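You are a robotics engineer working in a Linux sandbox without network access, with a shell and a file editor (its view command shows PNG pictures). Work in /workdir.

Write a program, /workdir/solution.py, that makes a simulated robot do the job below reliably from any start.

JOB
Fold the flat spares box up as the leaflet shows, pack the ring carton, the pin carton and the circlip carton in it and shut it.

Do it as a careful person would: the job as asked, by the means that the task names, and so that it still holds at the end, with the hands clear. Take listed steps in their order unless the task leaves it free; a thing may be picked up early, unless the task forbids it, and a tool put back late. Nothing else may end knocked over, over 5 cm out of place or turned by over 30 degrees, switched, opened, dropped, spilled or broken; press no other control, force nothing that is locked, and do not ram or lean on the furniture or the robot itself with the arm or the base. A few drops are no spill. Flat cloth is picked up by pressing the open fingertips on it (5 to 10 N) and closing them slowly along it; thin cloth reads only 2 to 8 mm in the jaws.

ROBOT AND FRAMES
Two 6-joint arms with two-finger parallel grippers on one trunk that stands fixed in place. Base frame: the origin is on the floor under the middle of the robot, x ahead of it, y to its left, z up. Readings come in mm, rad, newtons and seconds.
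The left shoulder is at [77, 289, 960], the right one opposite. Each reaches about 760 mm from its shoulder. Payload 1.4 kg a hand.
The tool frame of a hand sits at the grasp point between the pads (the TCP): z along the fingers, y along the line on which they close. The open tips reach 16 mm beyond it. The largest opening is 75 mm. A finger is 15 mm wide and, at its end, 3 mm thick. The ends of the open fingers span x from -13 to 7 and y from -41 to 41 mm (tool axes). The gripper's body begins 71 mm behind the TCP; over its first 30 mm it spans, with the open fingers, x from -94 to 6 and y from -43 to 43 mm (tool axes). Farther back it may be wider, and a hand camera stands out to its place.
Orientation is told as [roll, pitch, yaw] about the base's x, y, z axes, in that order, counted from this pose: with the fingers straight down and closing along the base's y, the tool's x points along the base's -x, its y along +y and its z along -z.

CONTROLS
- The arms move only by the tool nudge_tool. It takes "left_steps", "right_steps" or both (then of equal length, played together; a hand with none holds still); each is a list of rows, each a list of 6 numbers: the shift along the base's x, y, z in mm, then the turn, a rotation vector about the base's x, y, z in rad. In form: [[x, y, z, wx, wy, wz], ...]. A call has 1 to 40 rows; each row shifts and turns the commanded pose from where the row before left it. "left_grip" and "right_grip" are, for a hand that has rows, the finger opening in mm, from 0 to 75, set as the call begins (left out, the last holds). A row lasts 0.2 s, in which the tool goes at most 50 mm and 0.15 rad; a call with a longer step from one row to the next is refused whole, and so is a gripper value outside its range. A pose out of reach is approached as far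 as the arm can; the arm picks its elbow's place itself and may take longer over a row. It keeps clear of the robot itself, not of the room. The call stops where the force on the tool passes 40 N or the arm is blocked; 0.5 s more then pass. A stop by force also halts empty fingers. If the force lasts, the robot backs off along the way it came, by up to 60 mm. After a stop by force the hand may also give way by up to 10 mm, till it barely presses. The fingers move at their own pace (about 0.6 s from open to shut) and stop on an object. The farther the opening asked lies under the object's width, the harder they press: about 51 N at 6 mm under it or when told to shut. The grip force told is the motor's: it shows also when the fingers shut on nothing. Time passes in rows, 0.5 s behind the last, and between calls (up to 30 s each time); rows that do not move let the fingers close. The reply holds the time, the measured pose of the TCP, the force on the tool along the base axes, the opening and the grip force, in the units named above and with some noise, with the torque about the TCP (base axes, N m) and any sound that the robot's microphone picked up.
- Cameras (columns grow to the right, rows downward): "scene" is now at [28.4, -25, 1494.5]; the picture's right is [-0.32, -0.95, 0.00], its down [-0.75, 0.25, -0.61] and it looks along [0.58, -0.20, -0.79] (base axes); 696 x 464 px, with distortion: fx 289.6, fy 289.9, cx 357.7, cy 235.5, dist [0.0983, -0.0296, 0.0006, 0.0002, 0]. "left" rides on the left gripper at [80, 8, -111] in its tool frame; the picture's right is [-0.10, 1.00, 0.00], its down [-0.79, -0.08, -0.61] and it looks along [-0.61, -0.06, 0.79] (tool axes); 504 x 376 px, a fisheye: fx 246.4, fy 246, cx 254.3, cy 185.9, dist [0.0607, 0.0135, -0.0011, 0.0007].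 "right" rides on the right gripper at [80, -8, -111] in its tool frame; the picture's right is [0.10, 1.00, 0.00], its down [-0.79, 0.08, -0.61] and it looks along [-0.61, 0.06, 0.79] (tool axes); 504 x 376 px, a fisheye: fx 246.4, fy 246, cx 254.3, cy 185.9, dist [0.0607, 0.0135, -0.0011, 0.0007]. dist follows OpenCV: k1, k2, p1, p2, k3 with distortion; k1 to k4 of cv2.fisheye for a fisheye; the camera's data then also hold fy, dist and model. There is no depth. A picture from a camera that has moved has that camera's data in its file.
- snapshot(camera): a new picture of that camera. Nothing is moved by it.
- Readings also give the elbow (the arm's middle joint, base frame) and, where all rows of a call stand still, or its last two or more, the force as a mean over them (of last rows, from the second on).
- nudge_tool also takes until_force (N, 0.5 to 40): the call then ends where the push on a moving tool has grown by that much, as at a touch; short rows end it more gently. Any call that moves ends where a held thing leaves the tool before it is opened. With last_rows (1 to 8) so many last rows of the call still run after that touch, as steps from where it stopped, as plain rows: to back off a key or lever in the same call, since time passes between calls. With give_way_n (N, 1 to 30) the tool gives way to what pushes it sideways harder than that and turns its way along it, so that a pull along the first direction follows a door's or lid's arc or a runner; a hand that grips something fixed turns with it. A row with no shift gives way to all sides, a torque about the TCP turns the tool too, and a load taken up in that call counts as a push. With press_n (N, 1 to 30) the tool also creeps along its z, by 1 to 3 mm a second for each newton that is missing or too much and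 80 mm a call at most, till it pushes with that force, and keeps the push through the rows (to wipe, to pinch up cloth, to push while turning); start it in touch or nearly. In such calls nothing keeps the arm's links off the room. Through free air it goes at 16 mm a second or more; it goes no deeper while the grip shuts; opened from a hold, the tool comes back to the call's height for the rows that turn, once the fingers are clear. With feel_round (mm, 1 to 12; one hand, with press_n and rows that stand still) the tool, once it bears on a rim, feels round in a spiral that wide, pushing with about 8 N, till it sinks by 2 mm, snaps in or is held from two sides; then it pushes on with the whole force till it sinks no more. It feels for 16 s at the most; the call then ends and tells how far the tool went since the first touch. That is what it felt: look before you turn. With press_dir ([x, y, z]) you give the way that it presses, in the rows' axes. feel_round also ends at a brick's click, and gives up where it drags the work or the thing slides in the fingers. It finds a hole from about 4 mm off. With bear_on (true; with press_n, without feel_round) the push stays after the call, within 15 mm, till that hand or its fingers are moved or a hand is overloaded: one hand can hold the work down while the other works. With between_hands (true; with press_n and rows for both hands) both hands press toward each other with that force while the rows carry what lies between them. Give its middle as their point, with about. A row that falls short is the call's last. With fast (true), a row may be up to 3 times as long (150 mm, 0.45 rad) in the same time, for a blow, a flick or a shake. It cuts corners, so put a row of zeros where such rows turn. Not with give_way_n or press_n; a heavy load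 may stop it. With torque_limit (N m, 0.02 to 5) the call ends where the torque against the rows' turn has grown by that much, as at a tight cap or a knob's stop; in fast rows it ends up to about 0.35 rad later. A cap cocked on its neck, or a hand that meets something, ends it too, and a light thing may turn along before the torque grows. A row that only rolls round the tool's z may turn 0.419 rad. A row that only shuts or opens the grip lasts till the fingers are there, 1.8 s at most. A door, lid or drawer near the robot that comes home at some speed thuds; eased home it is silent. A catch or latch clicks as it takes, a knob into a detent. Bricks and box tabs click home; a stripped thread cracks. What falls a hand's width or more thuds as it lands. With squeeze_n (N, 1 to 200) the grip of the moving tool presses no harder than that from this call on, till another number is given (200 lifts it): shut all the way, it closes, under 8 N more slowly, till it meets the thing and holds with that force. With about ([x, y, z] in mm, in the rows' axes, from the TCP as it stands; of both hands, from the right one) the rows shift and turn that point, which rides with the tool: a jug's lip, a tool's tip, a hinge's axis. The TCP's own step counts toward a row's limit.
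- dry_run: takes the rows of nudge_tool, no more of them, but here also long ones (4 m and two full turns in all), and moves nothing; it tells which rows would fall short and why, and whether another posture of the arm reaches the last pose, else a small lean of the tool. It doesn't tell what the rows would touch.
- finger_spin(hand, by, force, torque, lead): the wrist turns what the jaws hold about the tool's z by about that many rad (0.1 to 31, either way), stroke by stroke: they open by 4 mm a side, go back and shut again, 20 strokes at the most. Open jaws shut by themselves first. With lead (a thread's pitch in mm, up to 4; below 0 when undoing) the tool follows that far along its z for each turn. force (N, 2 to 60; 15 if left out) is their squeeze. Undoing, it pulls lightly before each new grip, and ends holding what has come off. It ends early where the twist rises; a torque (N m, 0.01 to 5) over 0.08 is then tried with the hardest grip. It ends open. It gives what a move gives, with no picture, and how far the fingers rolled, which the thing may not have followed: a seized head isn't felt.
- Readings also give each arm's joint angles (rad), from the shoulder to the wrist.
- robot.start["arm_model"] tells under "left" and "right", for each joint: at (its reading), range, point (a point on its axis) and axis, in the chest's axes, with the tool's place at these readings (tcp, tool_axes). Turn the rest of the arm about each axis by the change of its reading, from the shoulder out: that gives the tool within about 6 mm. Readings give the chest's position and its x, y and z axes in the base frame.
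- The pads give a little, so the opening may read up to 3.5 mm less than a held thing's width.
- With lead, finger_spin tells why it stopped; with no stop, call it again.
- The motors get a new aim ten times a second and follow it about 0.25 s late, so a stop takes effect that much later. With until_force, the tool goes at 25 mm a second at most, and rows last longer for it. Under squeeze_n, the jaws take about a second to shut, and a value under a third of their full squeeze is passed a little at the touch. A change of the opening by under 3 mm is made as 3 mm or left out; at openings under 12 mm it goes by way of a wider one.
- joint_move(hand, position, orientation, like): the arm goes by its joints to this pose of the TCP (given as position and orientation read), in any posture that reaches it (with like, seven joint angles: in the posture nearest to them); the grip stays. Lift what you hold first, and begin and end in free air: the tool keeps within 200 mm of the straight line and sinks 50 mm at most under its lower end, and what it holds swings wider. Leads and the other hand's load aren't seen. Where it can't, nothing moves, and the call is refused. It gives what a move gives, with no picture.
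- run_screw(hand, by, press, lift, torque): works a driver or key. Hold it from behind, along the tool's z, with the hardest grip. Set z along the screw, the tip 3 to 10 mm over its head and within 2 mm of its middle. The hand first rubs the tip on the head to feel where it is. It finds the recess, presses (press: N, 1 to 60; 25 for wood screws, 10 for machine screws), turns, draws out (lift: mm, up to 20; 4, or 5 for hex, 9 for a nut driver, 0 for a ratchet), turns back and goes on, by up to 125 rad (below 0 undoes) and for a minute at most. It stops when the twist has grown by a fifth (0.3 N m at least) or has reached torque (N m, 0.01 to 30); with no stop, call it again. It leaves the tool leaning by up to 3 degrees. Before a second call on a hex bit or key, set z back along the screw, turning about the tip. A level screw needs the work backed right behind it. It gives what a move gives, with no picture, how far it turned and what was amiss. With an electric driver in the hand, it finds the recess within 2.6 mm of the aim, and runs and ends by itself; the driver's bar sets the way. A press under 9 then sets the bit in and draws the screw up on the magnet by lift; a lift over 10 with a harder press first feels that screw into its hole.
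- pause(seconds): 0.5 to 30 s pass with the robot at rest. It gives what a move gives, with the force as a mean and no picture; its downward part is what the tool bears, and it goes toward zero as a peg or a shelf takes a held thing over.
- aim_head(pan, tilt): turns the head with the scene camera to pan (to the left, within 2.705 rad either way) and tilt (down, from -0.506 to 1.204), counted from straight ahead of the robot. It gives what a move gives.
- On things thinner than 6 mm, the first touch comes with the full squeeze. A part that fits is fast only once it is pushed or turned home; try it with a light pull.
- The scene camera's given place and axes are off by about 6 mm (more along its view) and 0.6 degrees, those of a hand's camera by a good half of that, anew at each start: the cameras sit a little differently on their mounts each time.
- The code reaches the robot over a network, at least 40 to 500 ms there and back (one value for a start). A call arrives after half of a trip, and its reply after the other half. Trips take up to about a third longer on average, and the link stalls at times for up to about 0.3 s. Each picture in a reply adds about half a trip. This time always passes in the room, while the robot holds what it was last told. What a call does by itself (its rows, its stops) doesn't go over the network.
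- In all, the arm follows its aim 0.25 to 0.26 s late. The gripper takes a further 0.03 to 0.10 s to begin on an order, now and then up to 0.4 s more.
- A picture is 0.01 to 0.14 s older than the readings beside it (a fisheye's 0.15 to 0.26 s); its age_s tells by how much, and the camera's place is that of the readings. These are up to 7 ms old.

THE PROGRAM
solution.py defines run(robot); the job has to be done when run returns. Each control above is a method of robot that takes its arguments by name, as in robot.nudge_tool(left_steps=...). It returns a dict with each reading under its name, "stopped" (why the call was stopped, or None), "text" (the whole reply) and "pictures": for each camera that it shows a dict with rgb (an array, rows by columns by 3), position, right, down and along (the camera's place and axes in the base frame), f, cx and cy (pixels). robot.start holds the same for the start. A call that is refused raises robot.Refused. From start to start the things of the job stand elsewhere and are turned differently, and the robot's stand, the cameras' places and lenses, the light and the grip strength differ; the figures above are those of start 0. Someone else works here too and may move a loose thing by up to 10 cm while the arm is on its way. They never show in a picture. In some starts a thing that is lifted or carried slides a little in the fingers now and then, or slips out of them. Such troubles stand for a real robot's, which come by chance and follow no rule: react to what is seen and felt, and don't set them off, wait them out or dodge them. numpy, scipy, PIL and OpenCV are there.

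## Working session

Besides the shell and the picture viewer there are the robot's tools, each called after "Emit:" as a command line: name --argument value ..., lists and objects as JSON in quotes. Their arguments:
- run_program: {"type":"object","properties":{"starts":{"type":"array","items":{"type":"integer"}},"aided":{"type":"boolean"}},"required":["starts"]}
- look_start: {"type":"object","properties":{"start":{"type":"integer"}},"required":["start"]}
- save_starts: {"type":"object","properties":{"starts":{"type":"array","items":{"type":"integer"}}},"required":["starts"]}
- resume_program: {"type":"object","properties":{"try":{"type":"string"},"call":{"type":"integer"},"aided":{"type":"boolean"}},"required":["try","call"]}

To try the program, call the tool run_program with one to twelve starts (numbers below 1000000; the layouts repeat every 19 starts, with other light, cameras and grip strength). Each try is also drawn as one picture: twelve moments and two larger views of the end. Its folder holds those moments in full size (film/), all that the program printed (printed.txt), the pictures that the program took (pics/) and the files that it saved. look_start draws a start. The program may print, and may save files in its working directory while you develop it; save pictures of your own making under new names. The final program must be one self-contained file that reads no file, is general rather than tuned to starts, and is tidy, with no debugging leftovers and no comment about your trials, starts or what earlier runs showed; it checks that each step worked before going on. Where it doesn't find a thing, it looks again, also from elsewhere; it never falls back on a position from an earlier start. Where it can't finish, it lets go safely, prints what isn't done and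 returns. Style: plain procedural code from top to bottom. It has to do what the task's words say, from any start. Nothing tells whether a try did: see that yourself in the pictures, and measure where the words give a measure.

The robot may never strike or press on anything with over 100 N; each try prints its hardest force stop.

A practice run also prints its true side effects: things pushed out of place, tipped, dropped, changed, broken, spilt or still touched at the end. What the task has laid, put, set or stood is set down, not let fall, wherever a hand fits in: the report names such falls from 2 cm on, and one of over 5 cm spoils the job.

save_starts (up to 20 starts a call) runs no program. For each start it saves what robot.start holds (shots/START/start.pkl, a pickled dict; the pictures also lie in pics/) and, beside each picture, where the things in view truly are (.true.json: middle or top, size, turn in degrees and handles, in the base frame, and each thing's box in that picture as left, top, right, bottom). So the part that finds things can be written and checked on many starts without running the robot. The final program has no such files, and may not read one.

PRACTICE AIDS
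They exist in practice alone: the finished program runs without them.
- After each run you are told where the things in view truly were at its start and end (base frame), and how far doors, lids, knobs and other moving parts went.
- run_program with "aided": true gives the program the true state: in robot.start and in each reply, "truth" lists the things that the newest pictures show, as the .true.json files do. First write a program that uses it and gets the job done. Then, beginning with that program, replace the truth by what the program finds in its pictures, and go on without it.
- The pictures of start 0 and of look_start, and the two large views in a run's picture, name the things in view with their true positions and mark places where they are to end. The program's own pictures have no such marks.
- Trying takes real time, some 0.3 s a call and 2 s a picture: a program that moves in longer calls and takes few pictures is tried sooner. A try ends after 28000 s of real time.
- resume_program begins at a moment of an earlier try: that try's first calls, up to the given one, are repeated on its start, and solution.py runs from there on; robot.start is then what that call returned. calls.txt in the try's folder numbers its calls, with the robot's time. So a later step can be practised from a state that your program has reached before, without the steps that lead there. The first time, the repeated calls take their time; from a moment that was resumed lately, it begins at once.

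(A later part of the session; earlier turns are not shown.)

Emit:
run_program --starts '[243,309,322,318,319,246]' --aided true

```text
start 243: the program ran to its end; ended at 1429 s after 681 calls; force stops 0; side effects: none; picture: runs/130_start243/film.png
truly, at the start (base frame, mm): flat spares box middle [355.0, 105.0, 741.0], turned 15.0 degrees; ring carton middle [355.0, -171.0, 749.0], turned -72.0 degrees; flat spares box inside top [355.0, 107.0, 743.0], turned 15.0 degrees; pin carton middle [435.0, -197.0, 750.0], turned 33.0 degrees; circlip carton middle [459.0, -111.0, 749.0], turned -172.0 degrees; flat spares box left side middle [239.0, 74.0, 741.0], turned to 0.0 degrees (shut 90.0, open 0.0); flat spares box left front ear middle [264.0, -20.0, 741.0], turned to -0.0 degrees (shut 90.0, open 0.0); flat spares box left back ear middle [214.0, 166.0, 741.0], turned to 0.0 degrees (shut 90.0, open 0.0); flat spares box front wall middle [380.0, 13.0, 741.0], turned to -0.0 degrees (shut 90.0, open 0.0); flat spares box back wall middle [331.0, 198.0, 741.0], turned to -0.0 degrees (shut 90.0, open 0.0); flat spares box wall top middle [387.0, -14.0, 741.0], turned to -0.0 degrees (shut 90.0, open 0.0); flat spares box inner wall middle [394.0, -40.0, 741.0], turned to -0.0 degrees (shut 90.0, open 0.0); flat spares box left lid wing middle [200.0, 260.0, 741.0], turned to 0.0 degrees (shut 90.0, open 0.0); flat spares box lid middle [307.0, 285.0, 741.0], turned to -0.0 degrees (shut 90.0, open 0.0); flat spares box right side middle [472.0, 136.0, 741.0], turned to 0.0 degrees (shut 90.0, open 0.0); flat spares box right front ear middle [497.0, 42.0, 741.0], turned to -0.0 degrees (shut 90.0, open 0.0)
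truly, at the end (base frame, mm): flat spares box middle [420.0, 40.0, 741.0], turned -2.0 degrees; flat spares box inside top [420.0, 42.0, 743.0], turned -2.0 degrees; flat spares box left back ear middle [354.0, 112.0, 766.0], turned to 89.4 degrees (shut 90.0, open 0.0); leaflet middle [630.0, 273.0, 873.0], turned -90.0 degrees; flat spares box back wall middle [423.0, 113.0, 766.0], turned to 87.5 degrees (shut 90.0, open 0.0); flat spares box left lid wing middle [328.0, 49.0, 769.0], turned to 87.8 degrees (shut 90.0, open 0.0); flat spares box lid middle [421.0, 47.0, 787.0], turned to 94.4 degrees (shut 90.0, open 0.0); flat spares box left side middle [324.0, 44.0, 766.0], turned to 89.6 degrees (shut 90.0, open 0.0)
truly, parts that move: flat spares box left side turns from 90 (shut) to 0 (open) degrees: 0 at the start, 0 to 135 on the way, 89.6 at the end; flat spares box left front ear turns from 90 (shut) to 0 (open) degrees: -0 at the start, -1.5 to 140.3 on the way, 89.6 at the end; flat spares box left back ear turns from 90 (shut) to 0 (open) degrees: 0 at the start, -1.5 to 131.2 on the way, 89.4 at the end; flat spares box front wall turns from 90 (shut) to 0 (open) degrees: -0 at the start, -0 to 103.2 on the way, 89.4 at the end; flat spares box back wall turns from 90 (shut) to 0 (open) degrees: -0 at the start, -0.3 to 90.6 on the way, 87.5 at the end; flat spares box wall top turns from 90 (shut) to 0 (open) degrees: -0 at the start, -0.1 to 96.6 on the way, 86.6 at the end; flat spares box inner wall turns from 90 (shut) to 0 (open) degrees: -0 at the start, -0.9 to 110.4 on the way, 92.5 at the end; flat spares box left lid wing turns from 90 (shut) to 0 (open) degrees: 0 at the start, 0 to 151.4 on the way, 87.8 at the end

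start 309: the program ran to its end; ended at 1413 s after 654 calls; force stops 0; side effects: none; picture: runs/130_start309/film.png
truly, at the start (base frame, mm): flat spares box middle [367.0, 73.0, 741.0], turned 40.0 degrees; ring carton middle [548.0, -103.0, 749.0], turned 148.0 degrees; flat spares box inside top [366.0, 74.0, 743.0], turned 40.0 degrees; pin carton middle [608.0, 44.0, 750.0], turned 177.0 degrees; circlip carton middle [419.0, -175.0, 749.0], turned 180.0 degrees; flat spares box left front ear middle [338.0, -79.0, 741.0], turned to -0.0 degrees (shut 90.0, open 0.0); flat spares box back wall middle [306.0, 146.0, 741.0], turned to -0.0 degrees (shut 90.0, open 0.0); flat spares box left side middle [275.0, -5.0, 741.0], turned to 0.0 degrees (shut 90.0, open 0.0); flat spares box lid middle [247.0, 215.0, 741.0], turned to 0.0 degrees (shut 90.0, open 0.0); flat spares box left back ear middle [214.0, 68.0, 741.0], turned to 0.0 degrees (shut 90.0, open 0.0); flat spares box right back ear middle [398.0, 223.0, 741.0], turned to 0.0 degrees (shut 90.0, open 0.0); flat spares box left lid wing middle [161.0, 147.0, 741.0], turned to 0.0 degrees (shut 90.0, open 0.0); flat spares box right lid wing middle [330.0, 289.0, 741.0], turned to 0.0 degrees (shut 90.0, open 0.0); flat spares box wall top middle [447.0, -21.0, 741.0], turned to -0.0 degrees (shut 90.0, open 0.0); flat spares box front wall middle [429.0, 0.0, 741.0], turned to -0.0 degrees (shut 90.0, open 0.0); flat spares box inner wall middle [464.0, -42.0, 741.0], turned to 0.0 degrees (shut 90.0, open 0.0)
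truly, at the end (base frame, mm): flat spares box middle [409.0, -10.0, 741.0], turned 17.0 degrees; flat spares box inside top [409.0, -9.0, 743.0], turned 17.0 degrees; leaflet middle [443.0, 395.0, 873.0], turned -34.0 degrees; flat spares box left front ear middle [364.0, -95.0, 766.0], turned to 89.6 degrees (shut 90.0, open 0.0); flat spares box wall top middle [429.0, -76.0, 790.0], turned to 81.3 degrees (shut 90.0, open 0.0); flat spares box back wall middle [388.0, 59.0, 766.0], turned to 87.5 degrees (shut 90.0, open 0.0); flat spares box front wall middle [430.0, -79.0, 766.0], turned to 89.5 degrees (shut 90.0, open 0.0); flat spares box inner wall middle [428.0, -72.0, 767.0], turned to 97.7 degrees (shut 90.0, open 0.0); flat spares box left side middle [316.0, -38.0, 766.0], turned to 89.7 degrees (shut 90.0, open 0.0); flat spares box left lid wing middle [319.0, -32.0, 768.0], turned to 88.9 degrees (shut 90.0, open 0.0)
truly, parts that move: flat spares box left front ear turns from 90 (shut) to 0 (open) degrees: -0 at the start, -0 to 128.3 on the way, 89.6 at the end; flat spares box back wall turns from 90 (shut) to 0 (open) degrees: -0 at the start, -0.3 to 90.6 on the way, 87.5 at the end; flat spares box left side turns from 90 (shut) to 0 (open) degrees: 0 at the start, 0 to 133.1 on the way, 89.7 at the end; flat spares box lid turns from 90 (shut) to 0 (open) degrees: 0 at the start, -0.1 to 95.3 on the way, 95.3 at the end; flat spares box left back ear turns from 90 (shut) to 0 (open) degrees: 0 at the start, 0 to 157.5 on the way, 89.7 at the end; flat spares box right back ear turns from 90 (shut) to 0 (open) degrees: 0 at the start, -1.5 to 155.2 on the way, 91.6 at the end; flat spares box left lid wing turns from 90 (shut) to 0 (open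) degrees: 0 at the start, -0.7 to 156.2 on the way, 88.9 at the end; flat spares box right lid wing turns from 90 (shut) to 0 (open) degrees: 0 at the start, 0 to 155 on the way, 88.9 at the end

start 322: the program ran to its end; ended at 1570 s after 732 calls; force stops 0; side effects: none; picture: runs/130_start322/film.png
truly, at the start (base frame, mm): flat spares box middle [338.0, 138.0, 741.0], turned 24.0 degrees; ring carton middle [473.0, -67.0, 749.0], turned -132.0 degrees; flat spares box inside top [338.0, 140.0, 743.0], turned 24.0 degrees; pin carton middle [530.0, -123.0, 750.0], turned 74.0 degrees; circlip carton middle [567.0, -29.0, 749.0], turned 55.0 degrees; flat spares box back wall middle [300.0, 226.0, 741.0], turned to -0.0 degrees (shut 90.0, open 0.0); flat spares box left side middle [228.0, 90.0, 741.0], turned to 0.0 degrees (shut 90.0, open 0.0); flat spares box left back ear middle [190.0, 177.0, 741.0], turned to 0.0 degrees (shut 90.0, open 0.0); flat spares box front wall middle [377.0, 51.0, 741.0], turned to -0.0 degrees (shut 90.0, open 0.0); flat spares box lid middle [263.0, 309.0, 741.0], turned to -0.0 degrees (shut 90.0, open 0.0); flat spares box right side middle [449.0, 187.0, 741.0], turned to 0.0 degrees (shut 90.0, open 0.0); flat spares box left front ear middle [267.0, 1.0, 741.0], turned to -0.0 degrees (shut 90.0, open 0.0); flat spares box wall top middle [388.0, 26.0, 741.0], turned to -0.0 degrees (shut 90.0, open 0.0); flat spares box right back ear middle [410.0, 274.0, 741.0], turned to 0.0 degrees (shut 90.0, open 0.0); flat spares box left lid wing middle [161.0, 267.0, 741.0], turned to 0.0 degrees (shut 90.0, open 0.0); flat spares box inner wall middle [399.0, 1.0, 741.0], turned to -0.0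 degrees (shut 90.0, open 0.0)
truly, at the end (base frame, mm): flat spares box inside top [427.0, 47.0, 743.0], turned 2.0 degrees; leaflet middle [532.0, 431.0, 873.0], turned -46.0 degrees; flat spares box left back ear middle [355.0, 111.0, 766.0], turned to 89.7 degrees (shut 90.0, open 0.0); flat spares box back wall middle [425.0, 117.0, 766.0], turned to 87.5 degrees (shut 90.0, open 0.0); flat spares box left lid wing middle [334.0, 47.0, 768.0], turned to 88.3 degrees (shut 90.0, open 0.0); flat spares box lid middle [427.0, 52.0, 786.0], turned to 95.3 degrees (shut 90.0, open 0.0); flat spares box left side middle [330.0, 42.0, 766.0], turned to 89.7 degrees (shut 90.0, open 0.0)
truly, parts that move: flat spares box back wall turns from 90 (shut) to 0 (open) degrees: -0 at the start, -0.3 to 90.6 on the way, 87.5 at the end; flat spares box left side turns from 90 (shut) to 0 (open) degrees: 0 at the start, 0 to 134.9 on the way, 89.7 at the end; flat spares box left back ear turns from 90 (shut) to 0 (open) degrees: 0 at the start, -1.4 to 152.7 on the way, 89.7 at the end; flat spares box front wall turns from 90 (shut) to 0 (open) degrees: -0 at the start, -0 to 97.9 on the way, 89.5 at the end; flat spares box lid turns from 90 (shut) to 0 (open) degrees: -0 at the start, -0.2 to 95.3 on the way, 95.3 at the end; flat spares box right side turns from 90 (shut) to 0 (open) degrees: 0 at the start, 0 to 134.1 on the way, 88.7 at the end; flat spares box left front ear turns from 90 (shut) to 0 (open) degrees: -0 at the start, -1.4 to 128.3 on the way, 89.6 at the end; flat spares box wall top turns from 90 (shut) to 0 (open) degrees: -0 at the start, -0 to 98.1 on the way, 80.2 at the end

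start 318: the program ran to its end; ended at 2144 s after 859 calls; force stops 1, the hardest at 40 N; side effects: none; picture: runs/130_start318/film.png
truly, at the start (base frame, mm): flat spares box middle [301.0, 43.0, 741.0], turned 7.0 degrees; ring carton middle [238.0, -277.0, 749.0], turned -94.0 degrees; flat spares box inside top [301.0, 45.0, 743.0], turned 7.0 degrees; pin carton middle [200.0, -173.0, 750.0], turned 138.0 degrees; circlip carton middle [333.0, -280.0, 749.0], turned -172.0 degrees; flat spares box left side middle [181.0, 29.0, 741.0], turned to 0.0 degrees (shut 90.0, open 0.0); flat spares box back wall middle [290.0, 138.0, 741.0], turned to -0.0 degrees (shut 90.0, open 0.0); flat spares box front wall middle [312.0, -52.0, 741.0], turned to -0.0 degrees (shut 90.0, open 0.0); flat spares box wall top middle [315.0, -79.0, 741.0], turned to -0.0 degrees (shut 90.0, open 0.0); flat spares box left back ear middle [170.0, 124.0, 741.0], turned to 0.0 degrees (shut 90.0, open 0.0); flat spares box left front ear middle [192.0, -68.0, 741.0], turned to -0.0 degrees (shut 90.0, open 0.0); flat spares box right side middle [421.0, 57.0, 741.0], turned to 0.0 degrees (shut 90.0, open 0.0); flat spares box inner wall middle [318.0, -106.0, 741.0], turned to -0.0 degrees (shut 90.0, open 0.0); flat spares box right back ear middle [410.0, 151.0, 741.0], turned to 0.0 degrees (shut 90.0, open 0.0); flat spares box right front ear middle [432.0, -40.0, 741.0], turned to -0.0 degrees (shut 90.0, open 0.0); flat spares box lid middle [280.0, 228.0, 741.0], turned to -0.0 degrees (shut 90.0, open 0.0)
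truly, at the end (base frame, mm): flat spares box middle [400.0, 44.0, 741.0], turned 0.0 degrees; flat spares box inside top [400.0, 45.0, 743.0], turned 0.0 degrees; flat spares box left back ear middle [331.0, 112.0, 766.0], turned to 90.0 degrees (shut 90.0, open 0.0); flat spares box back wall middle [401.0, 116.0, 766.0], turned to 87.5 degrees (shut 90.0, open 0.0); flat spares box lid middle [400.0, 51.0, 788.0], turned to 94.0 degrees (shut 90.0, open 0.0); flat spares box left lid wing middle [308.0, 49.0, 769.0], turned to 88.7 degrees (shut 90.0, open 0.0); flat spares box left side middle [303.0, 44.0, 766.0], turned to 89.6 degrees (shut 90.0, open 0.0); leaflet middle [611.0, 130.0, 873.0], turned -87.0 degrees; flat spares box wall top middle [400.0, -25.0, 790.0], turned to 80.5 degrees (shut 90.0, open 0.0)
truly, parts that move: flat spares box left side turns from 90 (shut) to 0 (open) degrees: 0 at the start, 0 to 134.3 on the way, 89.6 at the end; flat spares box back wall turns from 90 (shut) to 0 (open) degrees: -0 at the start, -0.6 to 90.6 on the way, 87.5 at the end; flat spares box front wall turns from 90 (shut) to 0 (open) degrees: -0 at the start, -0.1 to 97.6 on the way, 89.5 at the end; flat spares box wall top turns from 90 (shut) to 0 (open) degrees: -0 at the start, -0 to 98.4 on the way, 80.5 at the end; flat spares box left back ear turns from 90 (shut) to 0 (open) degrees: 0 at the start, -0.5 to 156.6 on the way, 90 at the end; flat spares box left front ear turns from 90 (shut) to 0 (open) degrees: -0 at the start, -0.3 to 132.7 on the way, 89.6 at the end; flat spares box right side turns from 90 (shut) to 0 (open) degrees: 0 at the start, 0 to 135.4 on the way, 88.8 at the end; flat spares box inner wall turns from 90 (shut)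 to 0 (open) degrees: -0 at the start, -2.6 to 110.2 on the way, 98.5 at the end

start 319: the program ran to its end; ended at 1492 s after 698 calls; force stops 0; side effects: none; picture: runs/130_start319/film.png
truly, at the start (base frame, mm): flat spares box middle [355.0, 105.0, 741.0], turned 15.0 degrees; ring carton middle [355.0, -171.0, 749.0], turned -72.0 degrees; flat spares box inside top [355.0, 107.0, 743.0], turned 15.0 degrees; pin carton middle [435.0, -197.0, 750.0], turned 33.0 degrees; circlip carton middle [459.0, -111.0, 749.0], turned -172.0 degrees; flat spares box back wall middle [331.0, 198.0, 741.0], turned to -0.0 degrees (shut 90.0, open 0.0); flat spares box left side middle [239.0, 74.0, 741.0], turned to 0.0 degrees (shut 90.0, open 0.0); flat spares box left back ear middle [214.0, 166.0, 741.0], turned to 0.0 degrees (shut 90.0, open 0.0); flat spares box inner wall middle [394.0, -40.0, 741.0], turned to -0.0 degrees (shut 90.0, open 0.0); flat spares box front wall middle [380.0, 13.0, 741.0], turned to -0.0 degrees (shut 90.0, open 0.0); flat spares box left front ear middle [264.0, -20.0, 741.0], turned to -0.0 degrees (shut 90.0, open 0.0); flat spares box wall top middle [387.0, -14.0, 741.0], turned to -0.0 degrees (shut 90.0, open 0.0); flat spares box right side middle [472.0, 136.0, 741.0], turned to 0.0 degrees (shut 90.0, open 0.0); flat spares box lid middle [307.0, 285.0, 741.0], turned to -0.0 degrees (shut 90.0, open 0.0); flat spares box right back ear middle [447.0, 228.0, 741.0], turned to 0.0 degrees (shut 90.0, open 0.0); flat spares box left lid wing middle [200.0, 260.0, 741.0], turned to 0.0 degrees (shut 90.0, open 0.0)
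truly, at the end (base frame, mm): flat spares box inside top [408.0, -23.0, 743.0], turned -2.0 degrees; leaflet middle [631.0, 273.0, 873.0], turned -89.0 degrees; flat spares box wall top middle [405.0, -93.0, 790.0], turned to 87.9 degrees (shut 90.0, open 0.0); flat spares box front wall middle [405.0, -97.0, 766.0], turned to 89.4 degrees (shut 90.0, open 0.0); flat spares box inner wall middle [405.0, -89.0, 766.0], turned to 91.3 degrees (shut 90.0, open 0.0); flat spares box left back ear middle [340.0, 46.0, 766.0], turned to 89.4 degrees (shut 90.0, open 0.0); flat spares box back wall middle [410.0, 48.0, 766.0], turned to 87.5 degrees (shut 90.0, open 0.0)
truly, parts that move: flat spares box back wall turns from 90 (shut) to 0 (open) degrees: -0 at the start, -0.4 to 90.5 on the way, 87.5 at the end; flat spares box left side turns from 90 (shut) to 0 (open) degrees: 0 at the start, 0 to 134.8 on the way, 89.7 at the end; flat spares box left back ear turns from 90 (shut) to 0 (open) degrees: 0 at the start, -1.2 to 131.6 on the way, 89.4 at the end; flat spares box inner wall turns from 90 (shut) to 0 (open) degrees: -0 at the start, -1.4 to 109 on the way, 91.3 at the end; flat spares box front wall turns from 90 (shut) to 0 (open) degrees: -0 at the start, -0 to 100.9 on the way, 89.4 at the end; flat spares box left front ear turns from 90 (shut) to 0 (open) degrees: -0 at the start, -1.2 to 136.6 on the way, 89.6 at the end; flat spares box wall top turns from 90 (shut) to 0 (open) degrees: -0 at the start, -0 to 98.9 on the way, 87.9 at the end; flat spares box right side turns from 90 (shut) to 0 (open) degrees: 0 at the start, 0 to 134.2 on the way, 89.7 at the end

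start 246: the program ran to its end; ended at 822 s after 374 calls; force stops 1, the hardest at 40 N; side effects: none; picture: runs/130_start246/film.png
truly, at the start (base frame, mm): flat spares box middle [338.0, 138.0, 741.0], turned 24.0 degrees; ring carton middle [473.0, -67.0, 749.0], turned -132.0 degrees; flat spares box inside top [338.0, 140.0, 743.0], turned 24.0 degrees; pin carton middle [530.0, -124.0, 750.0], turned 74.0 degrees; circlip carton middle [567.0, -29.0, 749.0], turned 55.0 degrees; flat spares box back wall middle [300.0, 226.0, 741.0], turned to -0.0 degrees (shut 90.0, open 0.0); flat spares box right side middle [449.0, 187.0, 741.0], turned to 0.0 degrees (shut 90.0, open 0.0); flat spares box right back ear middle [410.0, 274.0, 741.0], turned to 0.0 degrees (shut 90.0, open 0.0); flat spares box front wall middle [377.0, 51.0, 741.0], turned to -0.0 degrees (shut 90.0, open 0.0); flat spares box wall top middle [388.0, 26.0, 741.0], turned to -0.0 degrees (shut 90.0, open 0.0); flat spares box right front ear middle [488.0, 98.0, 741.0], turned to -0.0 degrees (shut 90.0, open 0.0); flat spares box left side middle [228.0, 90.0, 741.0], turned to 0.0 degrees (shut 90.0, open 0.0); flat spares box left front ear middle [267.0, 1.0, 741.0], turned to -0.0 degrees (shut 90.0, open 0.0); flat spares box lid middle [264.0, 309.0, 741.0], turned to -0.0 degrees (shut 90.0, open 0.0); flat spares box left back ear middle [190.0, 177.0, 741.0], turned to 0.0 degrees (shut 90.0, open 0.0); flat spares box inner wall middle [399.0, 1.0, 741.0], turned to -0.0 degrees (shut 90.0, open 0.0)
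truly, at the end (base frame, mm): flat spares box middle [346.0, 137.0, 742.0], turned 15.0 degrees; ring carton middle [473.0, -67.0, 749.0], turned -132.0 degrees; flat spares box inside top [346.0, 138.0, 743.0], turned 15.0 degrees; pin carton middle [530.0, -124.0, 750.0], turned 74.0 degrees; circlip carton middle [567.0, -29.0, 749.0], turned 55.0 degrees; flat spares box inner wall middle [369.0, 50.0, 811.0], turned to 1.4 degrees (shut 90.0, open 0.0); flat spares box right side middle [444.0, 163.0, 765.0], turned to 77.4 degrees (shut 90.0, open 0.0); flat spares box right back ear middle [400.0, 227.0, 771.0], turned to 79.5 degrees (shut 90.0, open 0.0); flat spares box right front ear middle [435.0, 87.0, 771.0], turned to 84.5 degrees (shut 90.0, open 0.0); flat spares box wall top middle [371.0, 43.0, 785.0], turned to 49.6 degrees (shut 90.0, open 0.0); flat spares box front wall middle [368.0, 55.0, 762.0], turned to 56.2 degrees (shut 90.0, open 0.0); flat spares box back wall middle [321.0, 229.0, 741.0], turned to -0.0 degrees (shut 90.0, open 0.0); flat spares box left front ear middle [294.0, 49.0, 771.0], turned to 84.8 degrees (shut 90.0, open 0.0); flat spares box left back ear middle [254.0, 189.0, 770.0], turned to 77.4 degrees (shut 90.0, open 0.0); leaflet middle [532.0, 430.0, 873.0], turned -46.0 degrees; flat spares box lid middle [297.0, 317.0, 742.0], turned to 0.0 degrees (shut 90.0, open 0.0)
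truly, parts that move: flat spares box back wall turns from 90 (shut) to 0 (open) degrees: -0 at the start, -0.4 to 0.1 on the way, -0 at the end; flat spares box right side turns from 90 (shut) to 0 (open) degrees: 0 at the start, 0 to 134.2 on the way, 77.4 at the end; flat spares box right back ear turns from 90 (shut) to 0 (open) degrees: 0 at the start, -0.1 to 138.6 on the way, 79.5 at the end; flat spares box front wall turns from 90 (shut) to 0 (open) degrees: -0 at the start, -0 to 102.5 on the way, 56.2 at the end; flat spares box wall top turns from 90 (shut) to 0 (open) degrees: -0 at the start, -0 to 87.3 on the way, 49.6 at the end; flat spares box right front ear turns from 90 (shut) to 0 (open) degrees: -0 at the start, -0.1 to 141.9 on the way, 84.5 at the end; flat spares box left side turns from 90 (shut) to 0 (open) degrees: 0 at the start, 0 to 135.3 on the way, 79 at the end; flat spares box left front ear turns from 90 (shut) to 0 (open) degrees: -0 at the start, -1.9 to 142.4 on the way, 84.8 at the end
```

```bash
cd /workdir && ./p 130 170 '!!|--- (end|fail)|Error|Failed|thud|stopped in|leant|meet' ; python3 /tmp/lf4.py '130_*'; tail -60 runs/130_start246/out.txt | cut -c1-220
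```

```text
== 130_start243
   [91] stopped in row 17 (left hand): the held thing left the tool; the commanded pose is now the measured one
--- end at call 681, clock 1428
== 130_start246
   [102] stopped in row 20 (left hand): the held thing left the tool; the commanded pose is now the measured one
 364 !! the right hand was stopped at the box  s- 79 fe- 85 s+ 77 fe+ 84 fr 56 in 1
 369 !! the right hand was stopped on its way 
 374 !! the right hand was stopped on its way 
<run_path>.Failed: the right hand was stopped at the box
<run_path>.Failed: the right hand was stopped on its way
--- fail at call 374, clock 822
== 130_start309
--- end at call 654, clock 1412
== 130_start318
 421 !! the inner wall does not go down  s- 79 fe- 76 s+ 78 fe+ 76 fr 39 rim 40 in -1
 433 !! the left hand was stopped on its way 
 436 !! the left hand was stopped on its way  fr 44
 450 !! the inner wall has not curled over 
 487 !! the inner wall was not caught  fe- 88 fe+ 88 fr 79 rim 51 in 4
--- end at call 859, clock 2142
== 130_start319
 506 !! a carton is not in the jaws 
 631 !! the box does not look as it should 
--- end at call 698, clock 1492
== 130_start322
 176 !! the box does not look as it should  s+ 77 fe+ 66
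   [558] stopped in row 1 (right hand): the held thing left the tool; the commanded pose is now the measured one
 558 !! the right hand was stopped on its way 
--- end at call 732, clock 1570
130_start243 15 est [535.6 281.2] -89.5 [([630.0, 273.0], -90.0)]
      {('l', 73, 'slide l'): (21, 82, -73)}
130_start309 5 est [398.8 321.3] -33.0 [([443.0, 395.0], -34.0)]
      {('l', 394, 'scoop lid:'): (21, 398, -11)}
130_start318 14 est [519.5 128.8] -86.3 [([611.0, 130.0], -87.0)]
      {('r', 176, 'stroke front'): (20, 181, -65)}
130_start319 15 est [537.5 282. ] -89.4 [([630.0, 273.0], -90.0)]
      {}
130_start322 18 est [469.6 365.3] -45.0 [([532.0, 431.0], -46.0)]
      {('l', 238, 'stroke back'): (18, 243, -11), ('l', 682, 'shut flap:'): (16, 690, -52)}
 210 r 122/134 box 444 174 y45 (-2 -5 -0)
       pushed 100% 1.1 N  s- 71 be- 132
 223 r 116/122 box 444 174 y45 (-2 -4 -1) be- 78
 223 >> slide l at [103.1   0.   24. ] from [442. 170.  44.] to [335. 135.  15.]
 227 l 98/104 box 444 174 y45 (-3 -3 -1)
 235 l 99/100 box 345 142 y15 (-2 -2 -1)
 235 >> stroke back ear+: l 2.5/3.2 at [141. 114.] z [-10. -22. -97.] hold [-32. -20.] [ 15.  14. -98.] var 0.0 5s
 240 l 88/92 box 345 142 y15 (-2 -3 -1)
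       pushed 100% 0.8 N  be+ 138
 252 l 74/80 box 345 142 y15 (-2 -3 -1) be+ 80
 252 >> stroke side-: r 0.2/1.5 at [-145.  -30.] z [-21.  47. -86.] hold [32. 20.] [ 11. -44. -89.] var 0.0 2s
 258 r 61/62 box 345 142 y15 (-3 -3 -0)
       pushed 100% 1.5 N  s- 92
 265 r 67/71 box 345 142 y15 (-3 -4 -1) s- 78 fe- 77/83
 273 A 188/188 box 345 142 y15 (-3 -4 -1)
--- raise_front at call 273, clock 581
 273 >> pry inner: l 0.0/0.7 at [ -15. -171.] z [   0.   -0. -100.] hold [0, 0] [ -0.  -0. 100.] var 0.0 0s
 277 l 78/85 box 345 142 y15 (-4 -5 -1)
 288 l 85/92 box 345 140 y15 (-3 -4 -1)
 288 >> pry inner: r 0.0/1.1 at [ -15. -171.] z [   0.   -0. -100.] hold [0, 0] [  0.  -0. 100.] var 0.5 0s
 293 r 81/91 box 345 140 y15 (-3 -2 -1)
 304 r 88/93 box 346 138 y15 (-4 -4 -1) rim 4/8
 304 >> lift inner: r 0.3/2.0 at [   0. -171.] z [ 46.   5. -89.] hold [ 0. 40.] [ -3. -31. -95.] var 0.5 1s
 311 r 48/52 box 346 138 y15 (-3 -3 -1)
       pushed 99% 2.6 N  s- 75 fe- 82 s+ 68 fe+ 79 fr 66 rim 15 in 9
 329 r 67/68 box 346 138 y15 (-2 -5 -0) fe- 77/82 fe+ 65 fr 34/37 rim 6/2 in 1
--- lock_front at call 329, clock 724
 329 >> roll inner: r 0.3/2.0 at -12 z [ 13.  -0. -99.] hold [-32.  40.] [ -4. -31. -95.] var 0.0 1s
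 334 r 60/70 box 346 137 y15 (-4 -4 -0)
       pushed 99% 8.8 N  s- 68 fe- 135 fe+ 135 fr 102 rim 47 in 12
   [360] stopped (right hand): the force on the tool passed its limit at 40 N (the readings are from after the stop); the commanded pose is now the measured one
   [364] right hand out of reach, approached as far as the arm can: row 1 (row 1: the arm can't take that pose from this posture; short by 5.0 mm and 0.017 rad)
 364 !! the right hand was stopped at the box  s- 79 fe- 85 s+ 77 fe+ 84 fr 56 in 1
   [365] right hand out of reach, approached as far as the arm can: row 2 (row 2: the arm can't take that pose from this posture; short by 38.0 mm and 0.105 rad)
   [367] right hand out of reach, approached as far as the arm can: row 1 (row 1: the arm can't take that pose from this posture; short by 25.0 mm and 0.052 rad)
   [368] right hand out of reach, approached as far as the arm can: row 1 (row 1: the arm can't take that pose from this posture; short by 26.0 mm and 0.052 rad)
   [369] right hand out of reach, approached as far as the arm can: row 1 (row 1: the arm can't take that pose from this posture; short by 26.0 mm and 0.07 rad)
 369 !! the right hand was stopped on its way 
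   [370] right hand out of reach, approached as far as the arm can: row 1 (row 1: the arm can't take that pose from this posture; short by 10.0 mm and 0.017 rad)
   [372] right hand out of reach, approached as far as the arm can: row 1 (row 1: the arm can't take that pose from this posture; short by 14.0 mm and 0.035 rad)
   [373] right hand out of reach, approached as far as the arm can: row 1 (row 1: the arm can't take that pose from this posture; short by 13.0 mm and 0.035 rad)
   [374] right hand out of reach, approached as far as the arm can: row 2 (row 2: the arm is stretched; short by 32.0 mm and 0.087 rad)
 374 !! the right hand was stopped on its way 
Traceback (most recent call last):
  File "solution.py", line 2517, in capture_ears
  File "solution.py", line 3480, in lean_on
  File "solution.py", line 2500, in lean_on
  File "solution.py", line 1156, in through
<run_path>.Failed: the right hand was stopped at the box

During handling of the above exception, another exception occurred:

Traceback (most recent call last):
  File "solution.py", line 2330, in try_move
  File "solution.py", line 2319, in let_go
  File "solution.py", line 1420, in park
  File "solution.py", line 1395, in travel
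<run_path>.Failed: the right hand was stopped on its way

--- fail at call 374, clock 822
```

```bash
cd /workdir && cat src/k_walls.py
```

```text
# ---------------------------------------------------------------- walls and ears

FLAT_STANDS = [(420, 50, 0)]  # x, y and yaw (degrees) at which the hands get at the flat box well


def pry_move(crease, panel, spots, tops, attempt):
    """tops are the tilts (degrees) to which the hand may go, the best first."""
    return SimpleNamespace(planner=plan_pry, player=pry_edge, liked=FLAT_STANDS, fair=3.3, crease=crease, panel=panel,
                           spots=np.array(spots, float), tops=np.array(tops) * DEG, squeeze=(9, 8, 12)[attempt % 3])


def lift_move(crease, panel, spots, rise, giving=None, stride=10):
    return SimpleNamespace(planner=plan_lift, player=lift_edge, liked=FLAT_STANDS, fair=3.5, support="floor",
                           crease=crease, panel=panel, spots=np.array(spots, float), rise=rise * DEG,
                           giving=giving or {}, stride=stride)


def stroke_move(panel, keys, pushes, spots, depth, by_tip=0, stride=24, thrust=0, extra=1.2, back=0.25, rise=0):
    """keys are the crease angles that the stroke passes, pushes the forces there."""
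    return SimpleNamespace(planner=plan_stroke, player=play_stroke, liked=FLAT_STANDS, fair=3.5, support="floor",
                           panel=panel, keys=keys, pushes=pushes, spots=np.array(spots, float),
                           outward=np.sign(spots[0][0]) * EX, depth=depth, by_tip=by_tip, stride=stride,
                           thrust=thrust, extra=extra, back=back, rise=rise)


def side_move(job, s, attempt=0):
    name = "side" + TAG[s]
    now, spots = fold(job, name), [(s * 144.6, v) for v in (0, -45, 45)]
    if now < 3 * DEG:
        return pry_move(name, name, [(s * 144.6, v) for v in (0, -35, 35)], [36, 24], attempt)
    if now < 28 * DEG:
        return lift_move(name, name, spots, 68)
    return stroke_move(name, [{name: now}, {name: 136 * DEG}], [3, 3.4], spots, 11, stride=18, thrust=1, extra=2.2, rise=35)


def raise_sides(job):
    for s in sorted(TAG, key=lambda s: plan_pry(job, side_move(job, s)).total):
        name, misses = "side" + TAG[s], 0
        while fold(job, name) < 70 * DEG:
            if misses > 7:
                raise Failed("a side wall does not stand up")
            before = fold(job, name)
            try_move(job, side_move(job, s, misses), misses)
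            misses += fold(job, name) < before + 5 * DEG


def ear_move(job, end, s, attempt):
    name, wall = end + " ear" + TAG[s], "side" + TAG[s]
    now, upright = fold(job, name), fold(job, wall)
    keys = [{name: now, wall: upright},
            {name: now + 20 * DEG, wall: max(upright, 88 * DEG) if now < 40 * DEG else upright},
            {name: max(90 * DEG, now + 25 * DEG), wall: upright},
            {name: min(132 + 10 * attempt, 150) * DEG, wall: upright - 5 * DEG}]
    return stroke_move(name, keys, [0.9] * 4, [(s * 141, 114.3 * (1 if end == "back" else -1))], 27, by_tip=3, back=0.3)


def fold_ear(job, end, s):
    for attempt in range(8):
        if fold(job, end + " ear" + TAG[s]) > 65 * DEG:
            return
        try_move(job, ear_move(job, end, s, attempt), attempt)
    raise Failed("an ear does not stay folded in")


def fold_ears(job):
    """Folds the ears in under the hands' cameras, and again any that a look from afar then casts doubt on."""
    ears = [INDEX[end + " ear" + TAG[s]] for end in ("front", "back") for s in TAG]
    for looks_left in (2, 1, 0):
        for end in ("front", "back"):
            for s in TAG:
                fold_ear(job, end, s)
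        square_sides(job, 72 * DEG)
        if looks_left:
            let_go(job)
            doubt(job, ears, 25 * DEG)
            look_again(job)
        if min(fold(job, PANELS[k].name) for k in ears) > 50 * DEG:
            return
    raise Failed("an ear does not stay folded in")


def square_sides(job, least):
    """Pushes the side walls upright if they lean out."""
    for s in TAG:
        name = "side" + TAG[s]
        if fold(job, name) < least:
            spots = [(s * 144.6, v) for v in (0, -30, 30)]
            try_move(job, stroke_move(name, [{name: fold(job, name)}, {name: 92 * DEG}], [1, 1.5], spots, 11, extra=1), 0)


def front_edge_height(job):
    return place(present_panels(job)[INDEX["inner"]], [0, -170.6, 0])[2] - job.x[2]


def front_move(job, attempt):
    spots = [(u, -170.6) for u in (0, -15, 15)]
    if front_edge_height(job) > 3:
        return lift_move("front", "inner", spots, 76 - 0.8 * fold(job, "front") / DEG)
    if attempt % 4 == 3:
        return lift_move("front", "inner", spots, 36)
    return pry_move("rim", "inner", spots, [30, 22], attempt)


def raise_front(job):
    misses = 0
    while fold(job, "front") < (24 if front_edge_height(job) < 50 else 12) * DEG:
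        if misses > 9:
            raise Failed("the front wall does not come up")
        before = front_edge_height(job)
        try_move(job, front_move(job, misses), misses)
        misses += front_edge_height(job) < before + 3


# ---------------------------------------------------------------- rolling the inner wall over

ROLL_OPENING = 66.0
ROCK_TILTS = (5, 9, 12, 15)  # degrees by which the hand that pinches the walls is rocked into the box


def roll_track(job, stages, sizes, u):
    """The track on which a fingertip curls the inner front wall over."""
    poses = [stage[INDEX["inner"]] for stage in stages]
    normals = np.array([pose[1][:, 2] for pose in poses])
    points, edges = (np.array([place(pose, [u, v, -HALF_CARD]) for pose in poses]) for v in (-149, -170.6))
    inward = box_pose(job.x)[1][:, 1]
    back, overhang = np.clip(normals @ inward, 0, 1)[:, None], np.maximum((points - edges) @ inward, 0)[:, None]
    return SimpleNamespace(points=points - normals * back * (2.5 + 3 * back ** 4) - overhang * inward, normals=normals,
                           forces=sizes[:, None] * normals, steering=0.1)


def plan_roll(job, move):
    inward = box_pose(job.x)[1][:, 1]
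    stages, sizes = stroke_stages(job, move, 6)
    choices = tool_choices(heading_of(inward), [0], np.arange(-45, 46, 7.5), [90, 270], False)
    tips = lowest_point(choices) * [1, 0, 1] + np.sign(choices[:, :, 1] @ inward)[:, None] * EY * ROLL_OPENING / 2
    tips[np.abs(choices[:, 2, 0]) < 0.01, 0] = TIP[0]
    rocked, options = turn(-ROCK_TILTS[-1] * DEG * box_pose(job.x)[1][:, 0]) @ choices, []
    for u in (0, -12, 12):
        track = roll_track(job, stages, sizes, u)
        points = np.vstack([track.points, in_box(job, [[u, -32, 52], [u, -46, 6], [0, -34, 74]])])
        forces = np.vstack([track.forces, np.outer([-14, -4, 0], EZ)])
        rots = np.repeat(choices[:, None], len(points), 1)
        positions = points - np.einsum("nkij,nj->nki", rots, tips)
        for hand in HANDS:
            rated = path_costs(job, hand, positions, rots, ROLL_OPENING, stages, forces, ["inner", "rim"], FINGER_SIDE != 0)
            room = motor_joints(job, hand, *at_tip(in_box(job, [u, -68, 8]), rocked))[1]
            rated.costs += (15 * (1 + choices[:, 2, 2]) + crowding(room, 0.02, 0.1))[rated.keep] + 0.01 * abs(u)
            options += [SimpleNamespace(hand=hand, cost=rated.costs[i], balls=rated.balls[i], aimed=rated.aimed[i],
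                                        rot=choices[rated.keep[i]], tip=tips[rated.keep[i]], at=u,
                                        points=track.points, forces=track.forces) for i in best_few(rated, 5)]
    return pair_up(job, options, "floor", stages)


def box_tip(job, plan):
    return local(box_pose(job.x), tip_place(job, plan.hand, plan.tip))


def lean_on(job, plan, point, force, rows=5):
    """Takes the plan's tip to a point, while its push changes to force (both in the box frame)."""
    forces = np.linspace(plan.force, box_pose(job.x)[1] @ force, rows + 1)[1:]
    points = np.linspace(tip_place(job, plan.hand, plan.tip), in_box(job, point), rows + 1)[1:]
    plan.force = forces[-1]
    through(job, plan.hand, points, plan.rot, plan.tip, forces, forces)


def capture_ears(job, plan):
    """Eases and presses the inner wall by turns till it has drawn the side walls in and slips past the ears.

    The finger bears near the rim, which makes the crease under the rim give before the one beyond it.
    """
    pull = 2.0
    for _ in range(8):
        _, ahead, height = box_tip(job, plan)
        if height < 43:
            return
        if ahead < -53:
            lean_on(job, plan, [plan.at, ahead, 68], [0, 0, 0], 3)
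        lean_on(job, plan, [plan.at, -46, min(height + 8, 64)], [0, 0.9, -1.6], 4)
        wait(job, 1)
        lean_on(job, plan, [plan.at, -44, min(height, 58)], [0, 0, -8], 3)
        lean_on(job, plan, [plan.at, -46, min(height, 55) - 3], [0, -pull, -18], 3)
        heights = [99, 99, box_tip(job, plan)[2]]
        while 43 < heights[-1] < heights[-3] - 0.3:
            wait(job, 4)
            heights.append(box_tip(job, plan)[2])
        pull = np.clip(pull + 0.15 * (box_tip(job, plan)[1] + 48), 0.5, 4)
    raise Failed("the inner wall does not go down")


def move_jaws(job, plan, opening, squeeze, point, force, tilt=0):
    """Takes the middle between the fingertips to a point while its push changes to force (both in the box frame).

    The hand ends tilted into the box by tilt (degrees). Returns the opening.
    """
    hand, middle, axes = plan.hand, plan.tip * [1, 0, 1], box_pose(job.x)[1]
    goal = at_tip(in_box(job, point), turn(-tilt * DEG * axes[:, 0]) @ plan.rot, middle)
    forces = np.linspace(plan.force, axes @ force, 6)[1:]
    plan.force = forces[-1]
    follow(job, {hand: line(tool_pose(job, hand), goal, tip=middle, rows=5)}, {hand: opening}, rest=3,
           pushes={hand: forces}, squeeze_n=squeeze)
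    return job.arms[hand].opening


def pinch_rolled(job, plan):
    """Pinches the inner wall against the front wall, then rocks the hand so that it drags the tabs into their slots.

    Tells whether the walls have come together.
    """
    lean_on(job, plan, [plan.at, -47, 28], [0, -3, -4.5])
    job.arms[plan.hand].gripping = True
    move_jaws(job, plan, 20, 25, [plan.at, -63, 24], [0, -3, -4])
    move_jaws(job, plan, 24, 25, [plan.at, -61, 14], [0, -1, -6])
    for squeeze, height in ((30, 10), (40, 3), (50, 3), (50, 3)):
        opening = move_jaws(job, plan, 0, squeeze, [plan.at, -68, height], [0, 0, -4])
        if opening < 13:
            break
    if not 5 < opening < 13:
        return False
    for tilt in ROCK_TILTS:
        if job.clicks < 2:
            move_jaws(job, plan, 0, squeeze, [plan.at, -68, box_tip(job, plan)[2]], [0, 0, -8], tilt)
    move_jaws(job, plan, 26, squeeze, [plan.at, -68, box_tip(job, plan)[2] + 4], [0, 0, 0], 5)
    return True


def press_tabs(job, hand, rot):
    """Presses on the rim till both tabs have clicked home."""
    plan = SimpleNamespace(hand=hand, rot=rot, tip=lowest_point(rot), force=np.zeros(3))
    slide(job, hand, at_tip(in_box(job, [0, -67, 79]), rot, plan.tip), 12, grip=0, tip=plan.tip, rest=2)
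    if glance(job, hand) < 0.65 or job.arms[hand].opening > 3:
        raise Failed("the inner wall has sprung open")
    for u in (0, -25, 25):
        if job.clicks >= 2:
            return
        lean_on(job, plan, [u, -67.5, 62], [0, 0, 0])
        lean_on(job, plan, [u, -67.5, 56], [0, 0, 0], 2)
        for force in (3, 8, 14, 20):
            if job.clicks < 2:
                lean_on(job, plan, [u, -67.5, 50], [0, 0, -force])
        lean_on(job, plan, [u, -67.5, 52], [0, 0, 0])
        lean_on(job, plan, [u, -67.5, 72], [0, 0, 0])


def expect_rolled(job):
    for name, angle in zip(LOCKED_PANELS, (89.5, 80, 99, 89.5, 89.5, 88.7, 88.7)):
        expect(job, name, angle * DEG, 1.5 * DEG)


def curl_over(job, move, plan):
    """Curls the inner wall over with one finger of the open hand, till it hangs down inside the box."""
    hand, rot, tip = plan.hand, plan.rot, plan.tip
    for last in (False, True):
        move.keys[0] = {name: fold(job, name) for name in move.keys[0]}
        track = roll_track(job, *stroke_stages(job, move, 30), plan.at)
        behind = track.points[0] - 14 * box_pose(job.x)[1][:, 1]
        if not last:
            travel(job, hand, at_tip(behind + 26 * EZ, rot, tip), ROLL_OPENING)
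            glance(job, hand)
    through(job, hand, [behind + 16 * EZ, behind + 7 * EZ, *np.linspace(behind, track.points[0], 4)], rot, tip)
    expect(job, "front", 55 * DEG, 25 * DEG)
    expect_curl(job, 50 * DEG, 35 * DEG)
    doubt(job, [INDEX[name] for name in ("side-", "side+", "front ear-", "front ear+")], 10 * DEG)
    plan.force = push_along(job, plan, track, 14, 1, 19)[1]
    if box_tip(job, plan)[1] < -WALL_V - 4:
        raise Failed("the inner wall has not curled over")
    capture_ears(job, plan)


def straddle_front(job, plan):
    """Lowers the open hand over a front wall whose inner wall hangs down already."""
    travel(job, plan.hand, at_tip(in_box(job, [plan.at, -38, 76]), plan.rot, plan.tip), ROLL_OPENING)
    glance(job, plan.hand)
    plan.force = np.zeros(3)
    lean_on(job, plan, [plan.at, -40, 40], [0, 0, 0])


def roll_over(job, move, plan):
    """Rolls the inner wall into the box, pinches it against the front wall and locks it."""
    hand = plan.hand
    take_hold(job, plan)
    if fold(job, "front") > 80 * DEG and fold(job, "rim") + fold(job, "inner") > 160 * DEG:
        straddle_front(job, plan)
    else:
        curl_over(job, move, plan)
    caught = pinch_rolled(job, plan)
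    open_jaws(job, hand, WIDE)
    if not caught:
        raise Failed("the inner wall was not caught")
    expect_rolled(job)
    stand_off(job, hand, 76)
    press_tabs(job, hand, plan.rot)
    if job.clicks < 2:
        raise Failed("the tabs have not clicked")


def roll_move(job):
    names = ("front", "rim", "inner")
    keys = [{name: fold(job, name) for name in names}]
    keys += [{name: max(angle * DEG, fold(job, name)) for name, angle in zip(names, angles)}
             for angles in ((90, 6, 5), (94, 30, 14), (94, 58, 20))]
    return SimpleNamespace(planner=plan_roll, player=roll_over, liked=FLAT_STANDS, fair=3.5, panel="inner", keys=keys,
                           pushes=[0.5, 2.6, 5.9, 7.8])


def lock_front(job):
    job.clicks = 0
    for attempt in range(8):
        square_sides(job, 66 * DEG)
        raise_front(job)
        try_move(job, roll_move(job), attempt)
        if job.clicks >= 2 and fold(job, "front") > 80 * DEG:
            expect_rolled(job)
            job.locked = True
            return
    raise Failed("the inner wall's tabs have not clicked home")


def back_ear_move(job, s):
    name = "back ear" + TAG[s]
    keys = [{name: fold(job, name)}, {name: 110 * DEG}, {name: 155 * DEG}]
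    return stroke_move(name, keys, [0.4, 0.9, 1], [(s * 141, 110.3)], 20, back=0.2)


def square_back_ears(job):
    for s in TAG:
        for attempt in range(4):
            if fold(job, "back ear" + TAG[s]) < 84 * DEG:
                try_move(job, back_ear_move(job, s), attempt)
```

```bash
cd /workdir && cat /tmp/lg.py; python3 /tmp/lg.py 130_start246 right 345 374
```

```text
import sys,pickle,numpy as np
np.set_printoptions(precision=1,suppress=True,linewidth=220)
run,hand,a,b=sys.argv[1],sys.argv[2],int(sys.argv[3]),int(sys.argv[4])
log,_=pickle.load(open(f'/workdir/runs/{run}/log.pkl','rb'))
for c,n,kw,r in log:
    if a<=c<=b and n!='snapshot':
        st=kw.get(hand+'_steps'); T={t['name'].replace('flat spares box ',''):t for t in r.get('truth') or []}
        print(c,n[:5],len(st) if st else '-',np.sum(st,0)[:3] if st else '',{k[:9]:v for k,v in kw.items() if 'steps' not in k},'P',np.array(r[hand+'_position']),'F',np.array(r[hand+'_wrist_force']),'w%.1f g%.0f'%(r[hand+'_grip_width'],r[hand+'_grip_force']),' '.join('%s%.0f'%(k[:2],T[k]['now']) for k in sys.argv[5:] if k in T))
345 nudge 4 [17.9 -3.6 54.1] {} P [356.4  65.5 828.4] F [6.7 8.  1.7] w66.0 g0 
346 pause -  {'seconds': 1} P [356.7  64.6 829.1] F [6.6 7.2 0.8] w66.0 g0 
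347 nudge 3 [-19.3 -17.5 -57.7] {} P [353.3  66.6 819.5] F [-1.7 -4.3 12.6] w66.0 g0 
348 nudge 3 [ -9.  -40.5 -36.5] {} P [353.1  64.4 811.1] F [ 1.5  2.4 23.6] w66.0 g0 
349 pause -  {'seconds': 4} P [353.1  64.4 809.3] F [ 0.9  1.7 22.9] w66.0 g1 
350 pause -  {'seconds': 4} P [353.   64.3 808.8] F [ 0.1  2.  22.1] w66.0 g0 
351 pause -  {'seconds': 4} P [353.1  64.3 808.4] F [-0.1  1.4 21.4] w66.0 g1 
352 pause -  {'seconds': 4} P [353.2  64.3 808.2] F [-1.1  0.4 21.3] w66.0 g1 
353 pause -  {'seconds': 4} P [353.3  64.2 808. ] F [-1.   0.2 21.4] w66.0 g0 
354 pause -  {'seconds': 4} P [353.4  64.2 807.8] F [-0.3  0.6 21.7] w66.0 g1 
355 pause -  {'seconds': 4} P [353.6  63.9 807.7] F [ 0.2  0.5 21.7] w66.0 g1 
356 nudge 5 [ 30.1  58.2 100.4] {} P [356.9  61.5 824. ] F [-0.2  0.  -1.8] w66.0 g0 
357 pause -  {'seconds': 1} P [357.   61.2 824.5] F [ 0.8 -0.4 -1.9] w66.0 g0 
358 nudge 4 [-13.2  -7.9 -60.9] {} P [354.2  64.2 815.8] F [-3.8 -8.1 10.2] w65.8 g0 
359 nudge 3 [-19.5 -50.3 -39.9] {} P [353.6  60.3 808.6] F [ 1.1  1.6 22.1] w66.0 g0 
360 pause -  {'seconds': 4} P [355.8  62.8 808.4] F [2.3 1.3 4.1] w66.0 g0 
361 pause -  {'seconds': 4} P [355.6  63.1 809.8] F [2.3 2.2 2.8] w66.0 g0 
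362 nudge 4 [18.7 55.4 92.5] {} P [370.6 104.4 876.2] F [ 1.  -0.3 -2.7] w66.0 g0 
363 pause -  {'seconds': 1} P [370.6 106.1 878.1] F [ 1.4  0.5 -2.4] w66.0 g0 
364 nudge 3 [  4.7 -11.2 -30.9] {} P [403.8 156.1 930.8] F [-1.2 -2.   1.9] w66.0 g0 
365 nudge 7 [ 31.1  45.3 148. ] {} P [397.1 152.5 927. ] F [1.  0.5 0.1] w66.0 g0 
366 nudge -  {} P [396.9 152.4 926.5] F [ 1.8 -0.6 -0.9] w66.0 g0 
367 nudge 26 [ -58.  -496.6  178.7] {} P [399.7 153.7 927.8] F [ 1.   1.4 -1.1] w66.0 g0 
368 nudge 28 [ -68.1 -497.8  169.7] {} P [402.8 156.5 929. ] F [ 1.1  1.6 -2.2] w66.0 g0 
369 nudge 29 [ -68.7 -502.2  162.2] {} P [404.5 160.8 940.8] F [ 0.5  0.5 -1.5] w66.0 g0 
370 nudge 5 [12.1 27.3 93.8] {} P [410.1 169.8 961.5] F [-0.2 -0.4 -2.6] w66.0 g0 
371 nudge -  {} P [417.3 174.7 982. ] F [-0.4  0.1  0. ] w66.0 g0 
372 nudge 27 [ -88.2 -513.1  134.7] {} P [420.6 174.5 980.4] F [-0.7  1.2 -2.1] w66.0 g0 
373 nudge 26 [ -99.4 -517.6  115.7] {} P [430.8 175.4 992.3] F [ 0.6  1.5 -2.1] w66.0 g0 
374 nudge 26 [-109.5 -520.5   96.5] {} P [ 455.6  175.4 1038.8] F [-1.9 -2.  -4.3] w66.0 g0 
```

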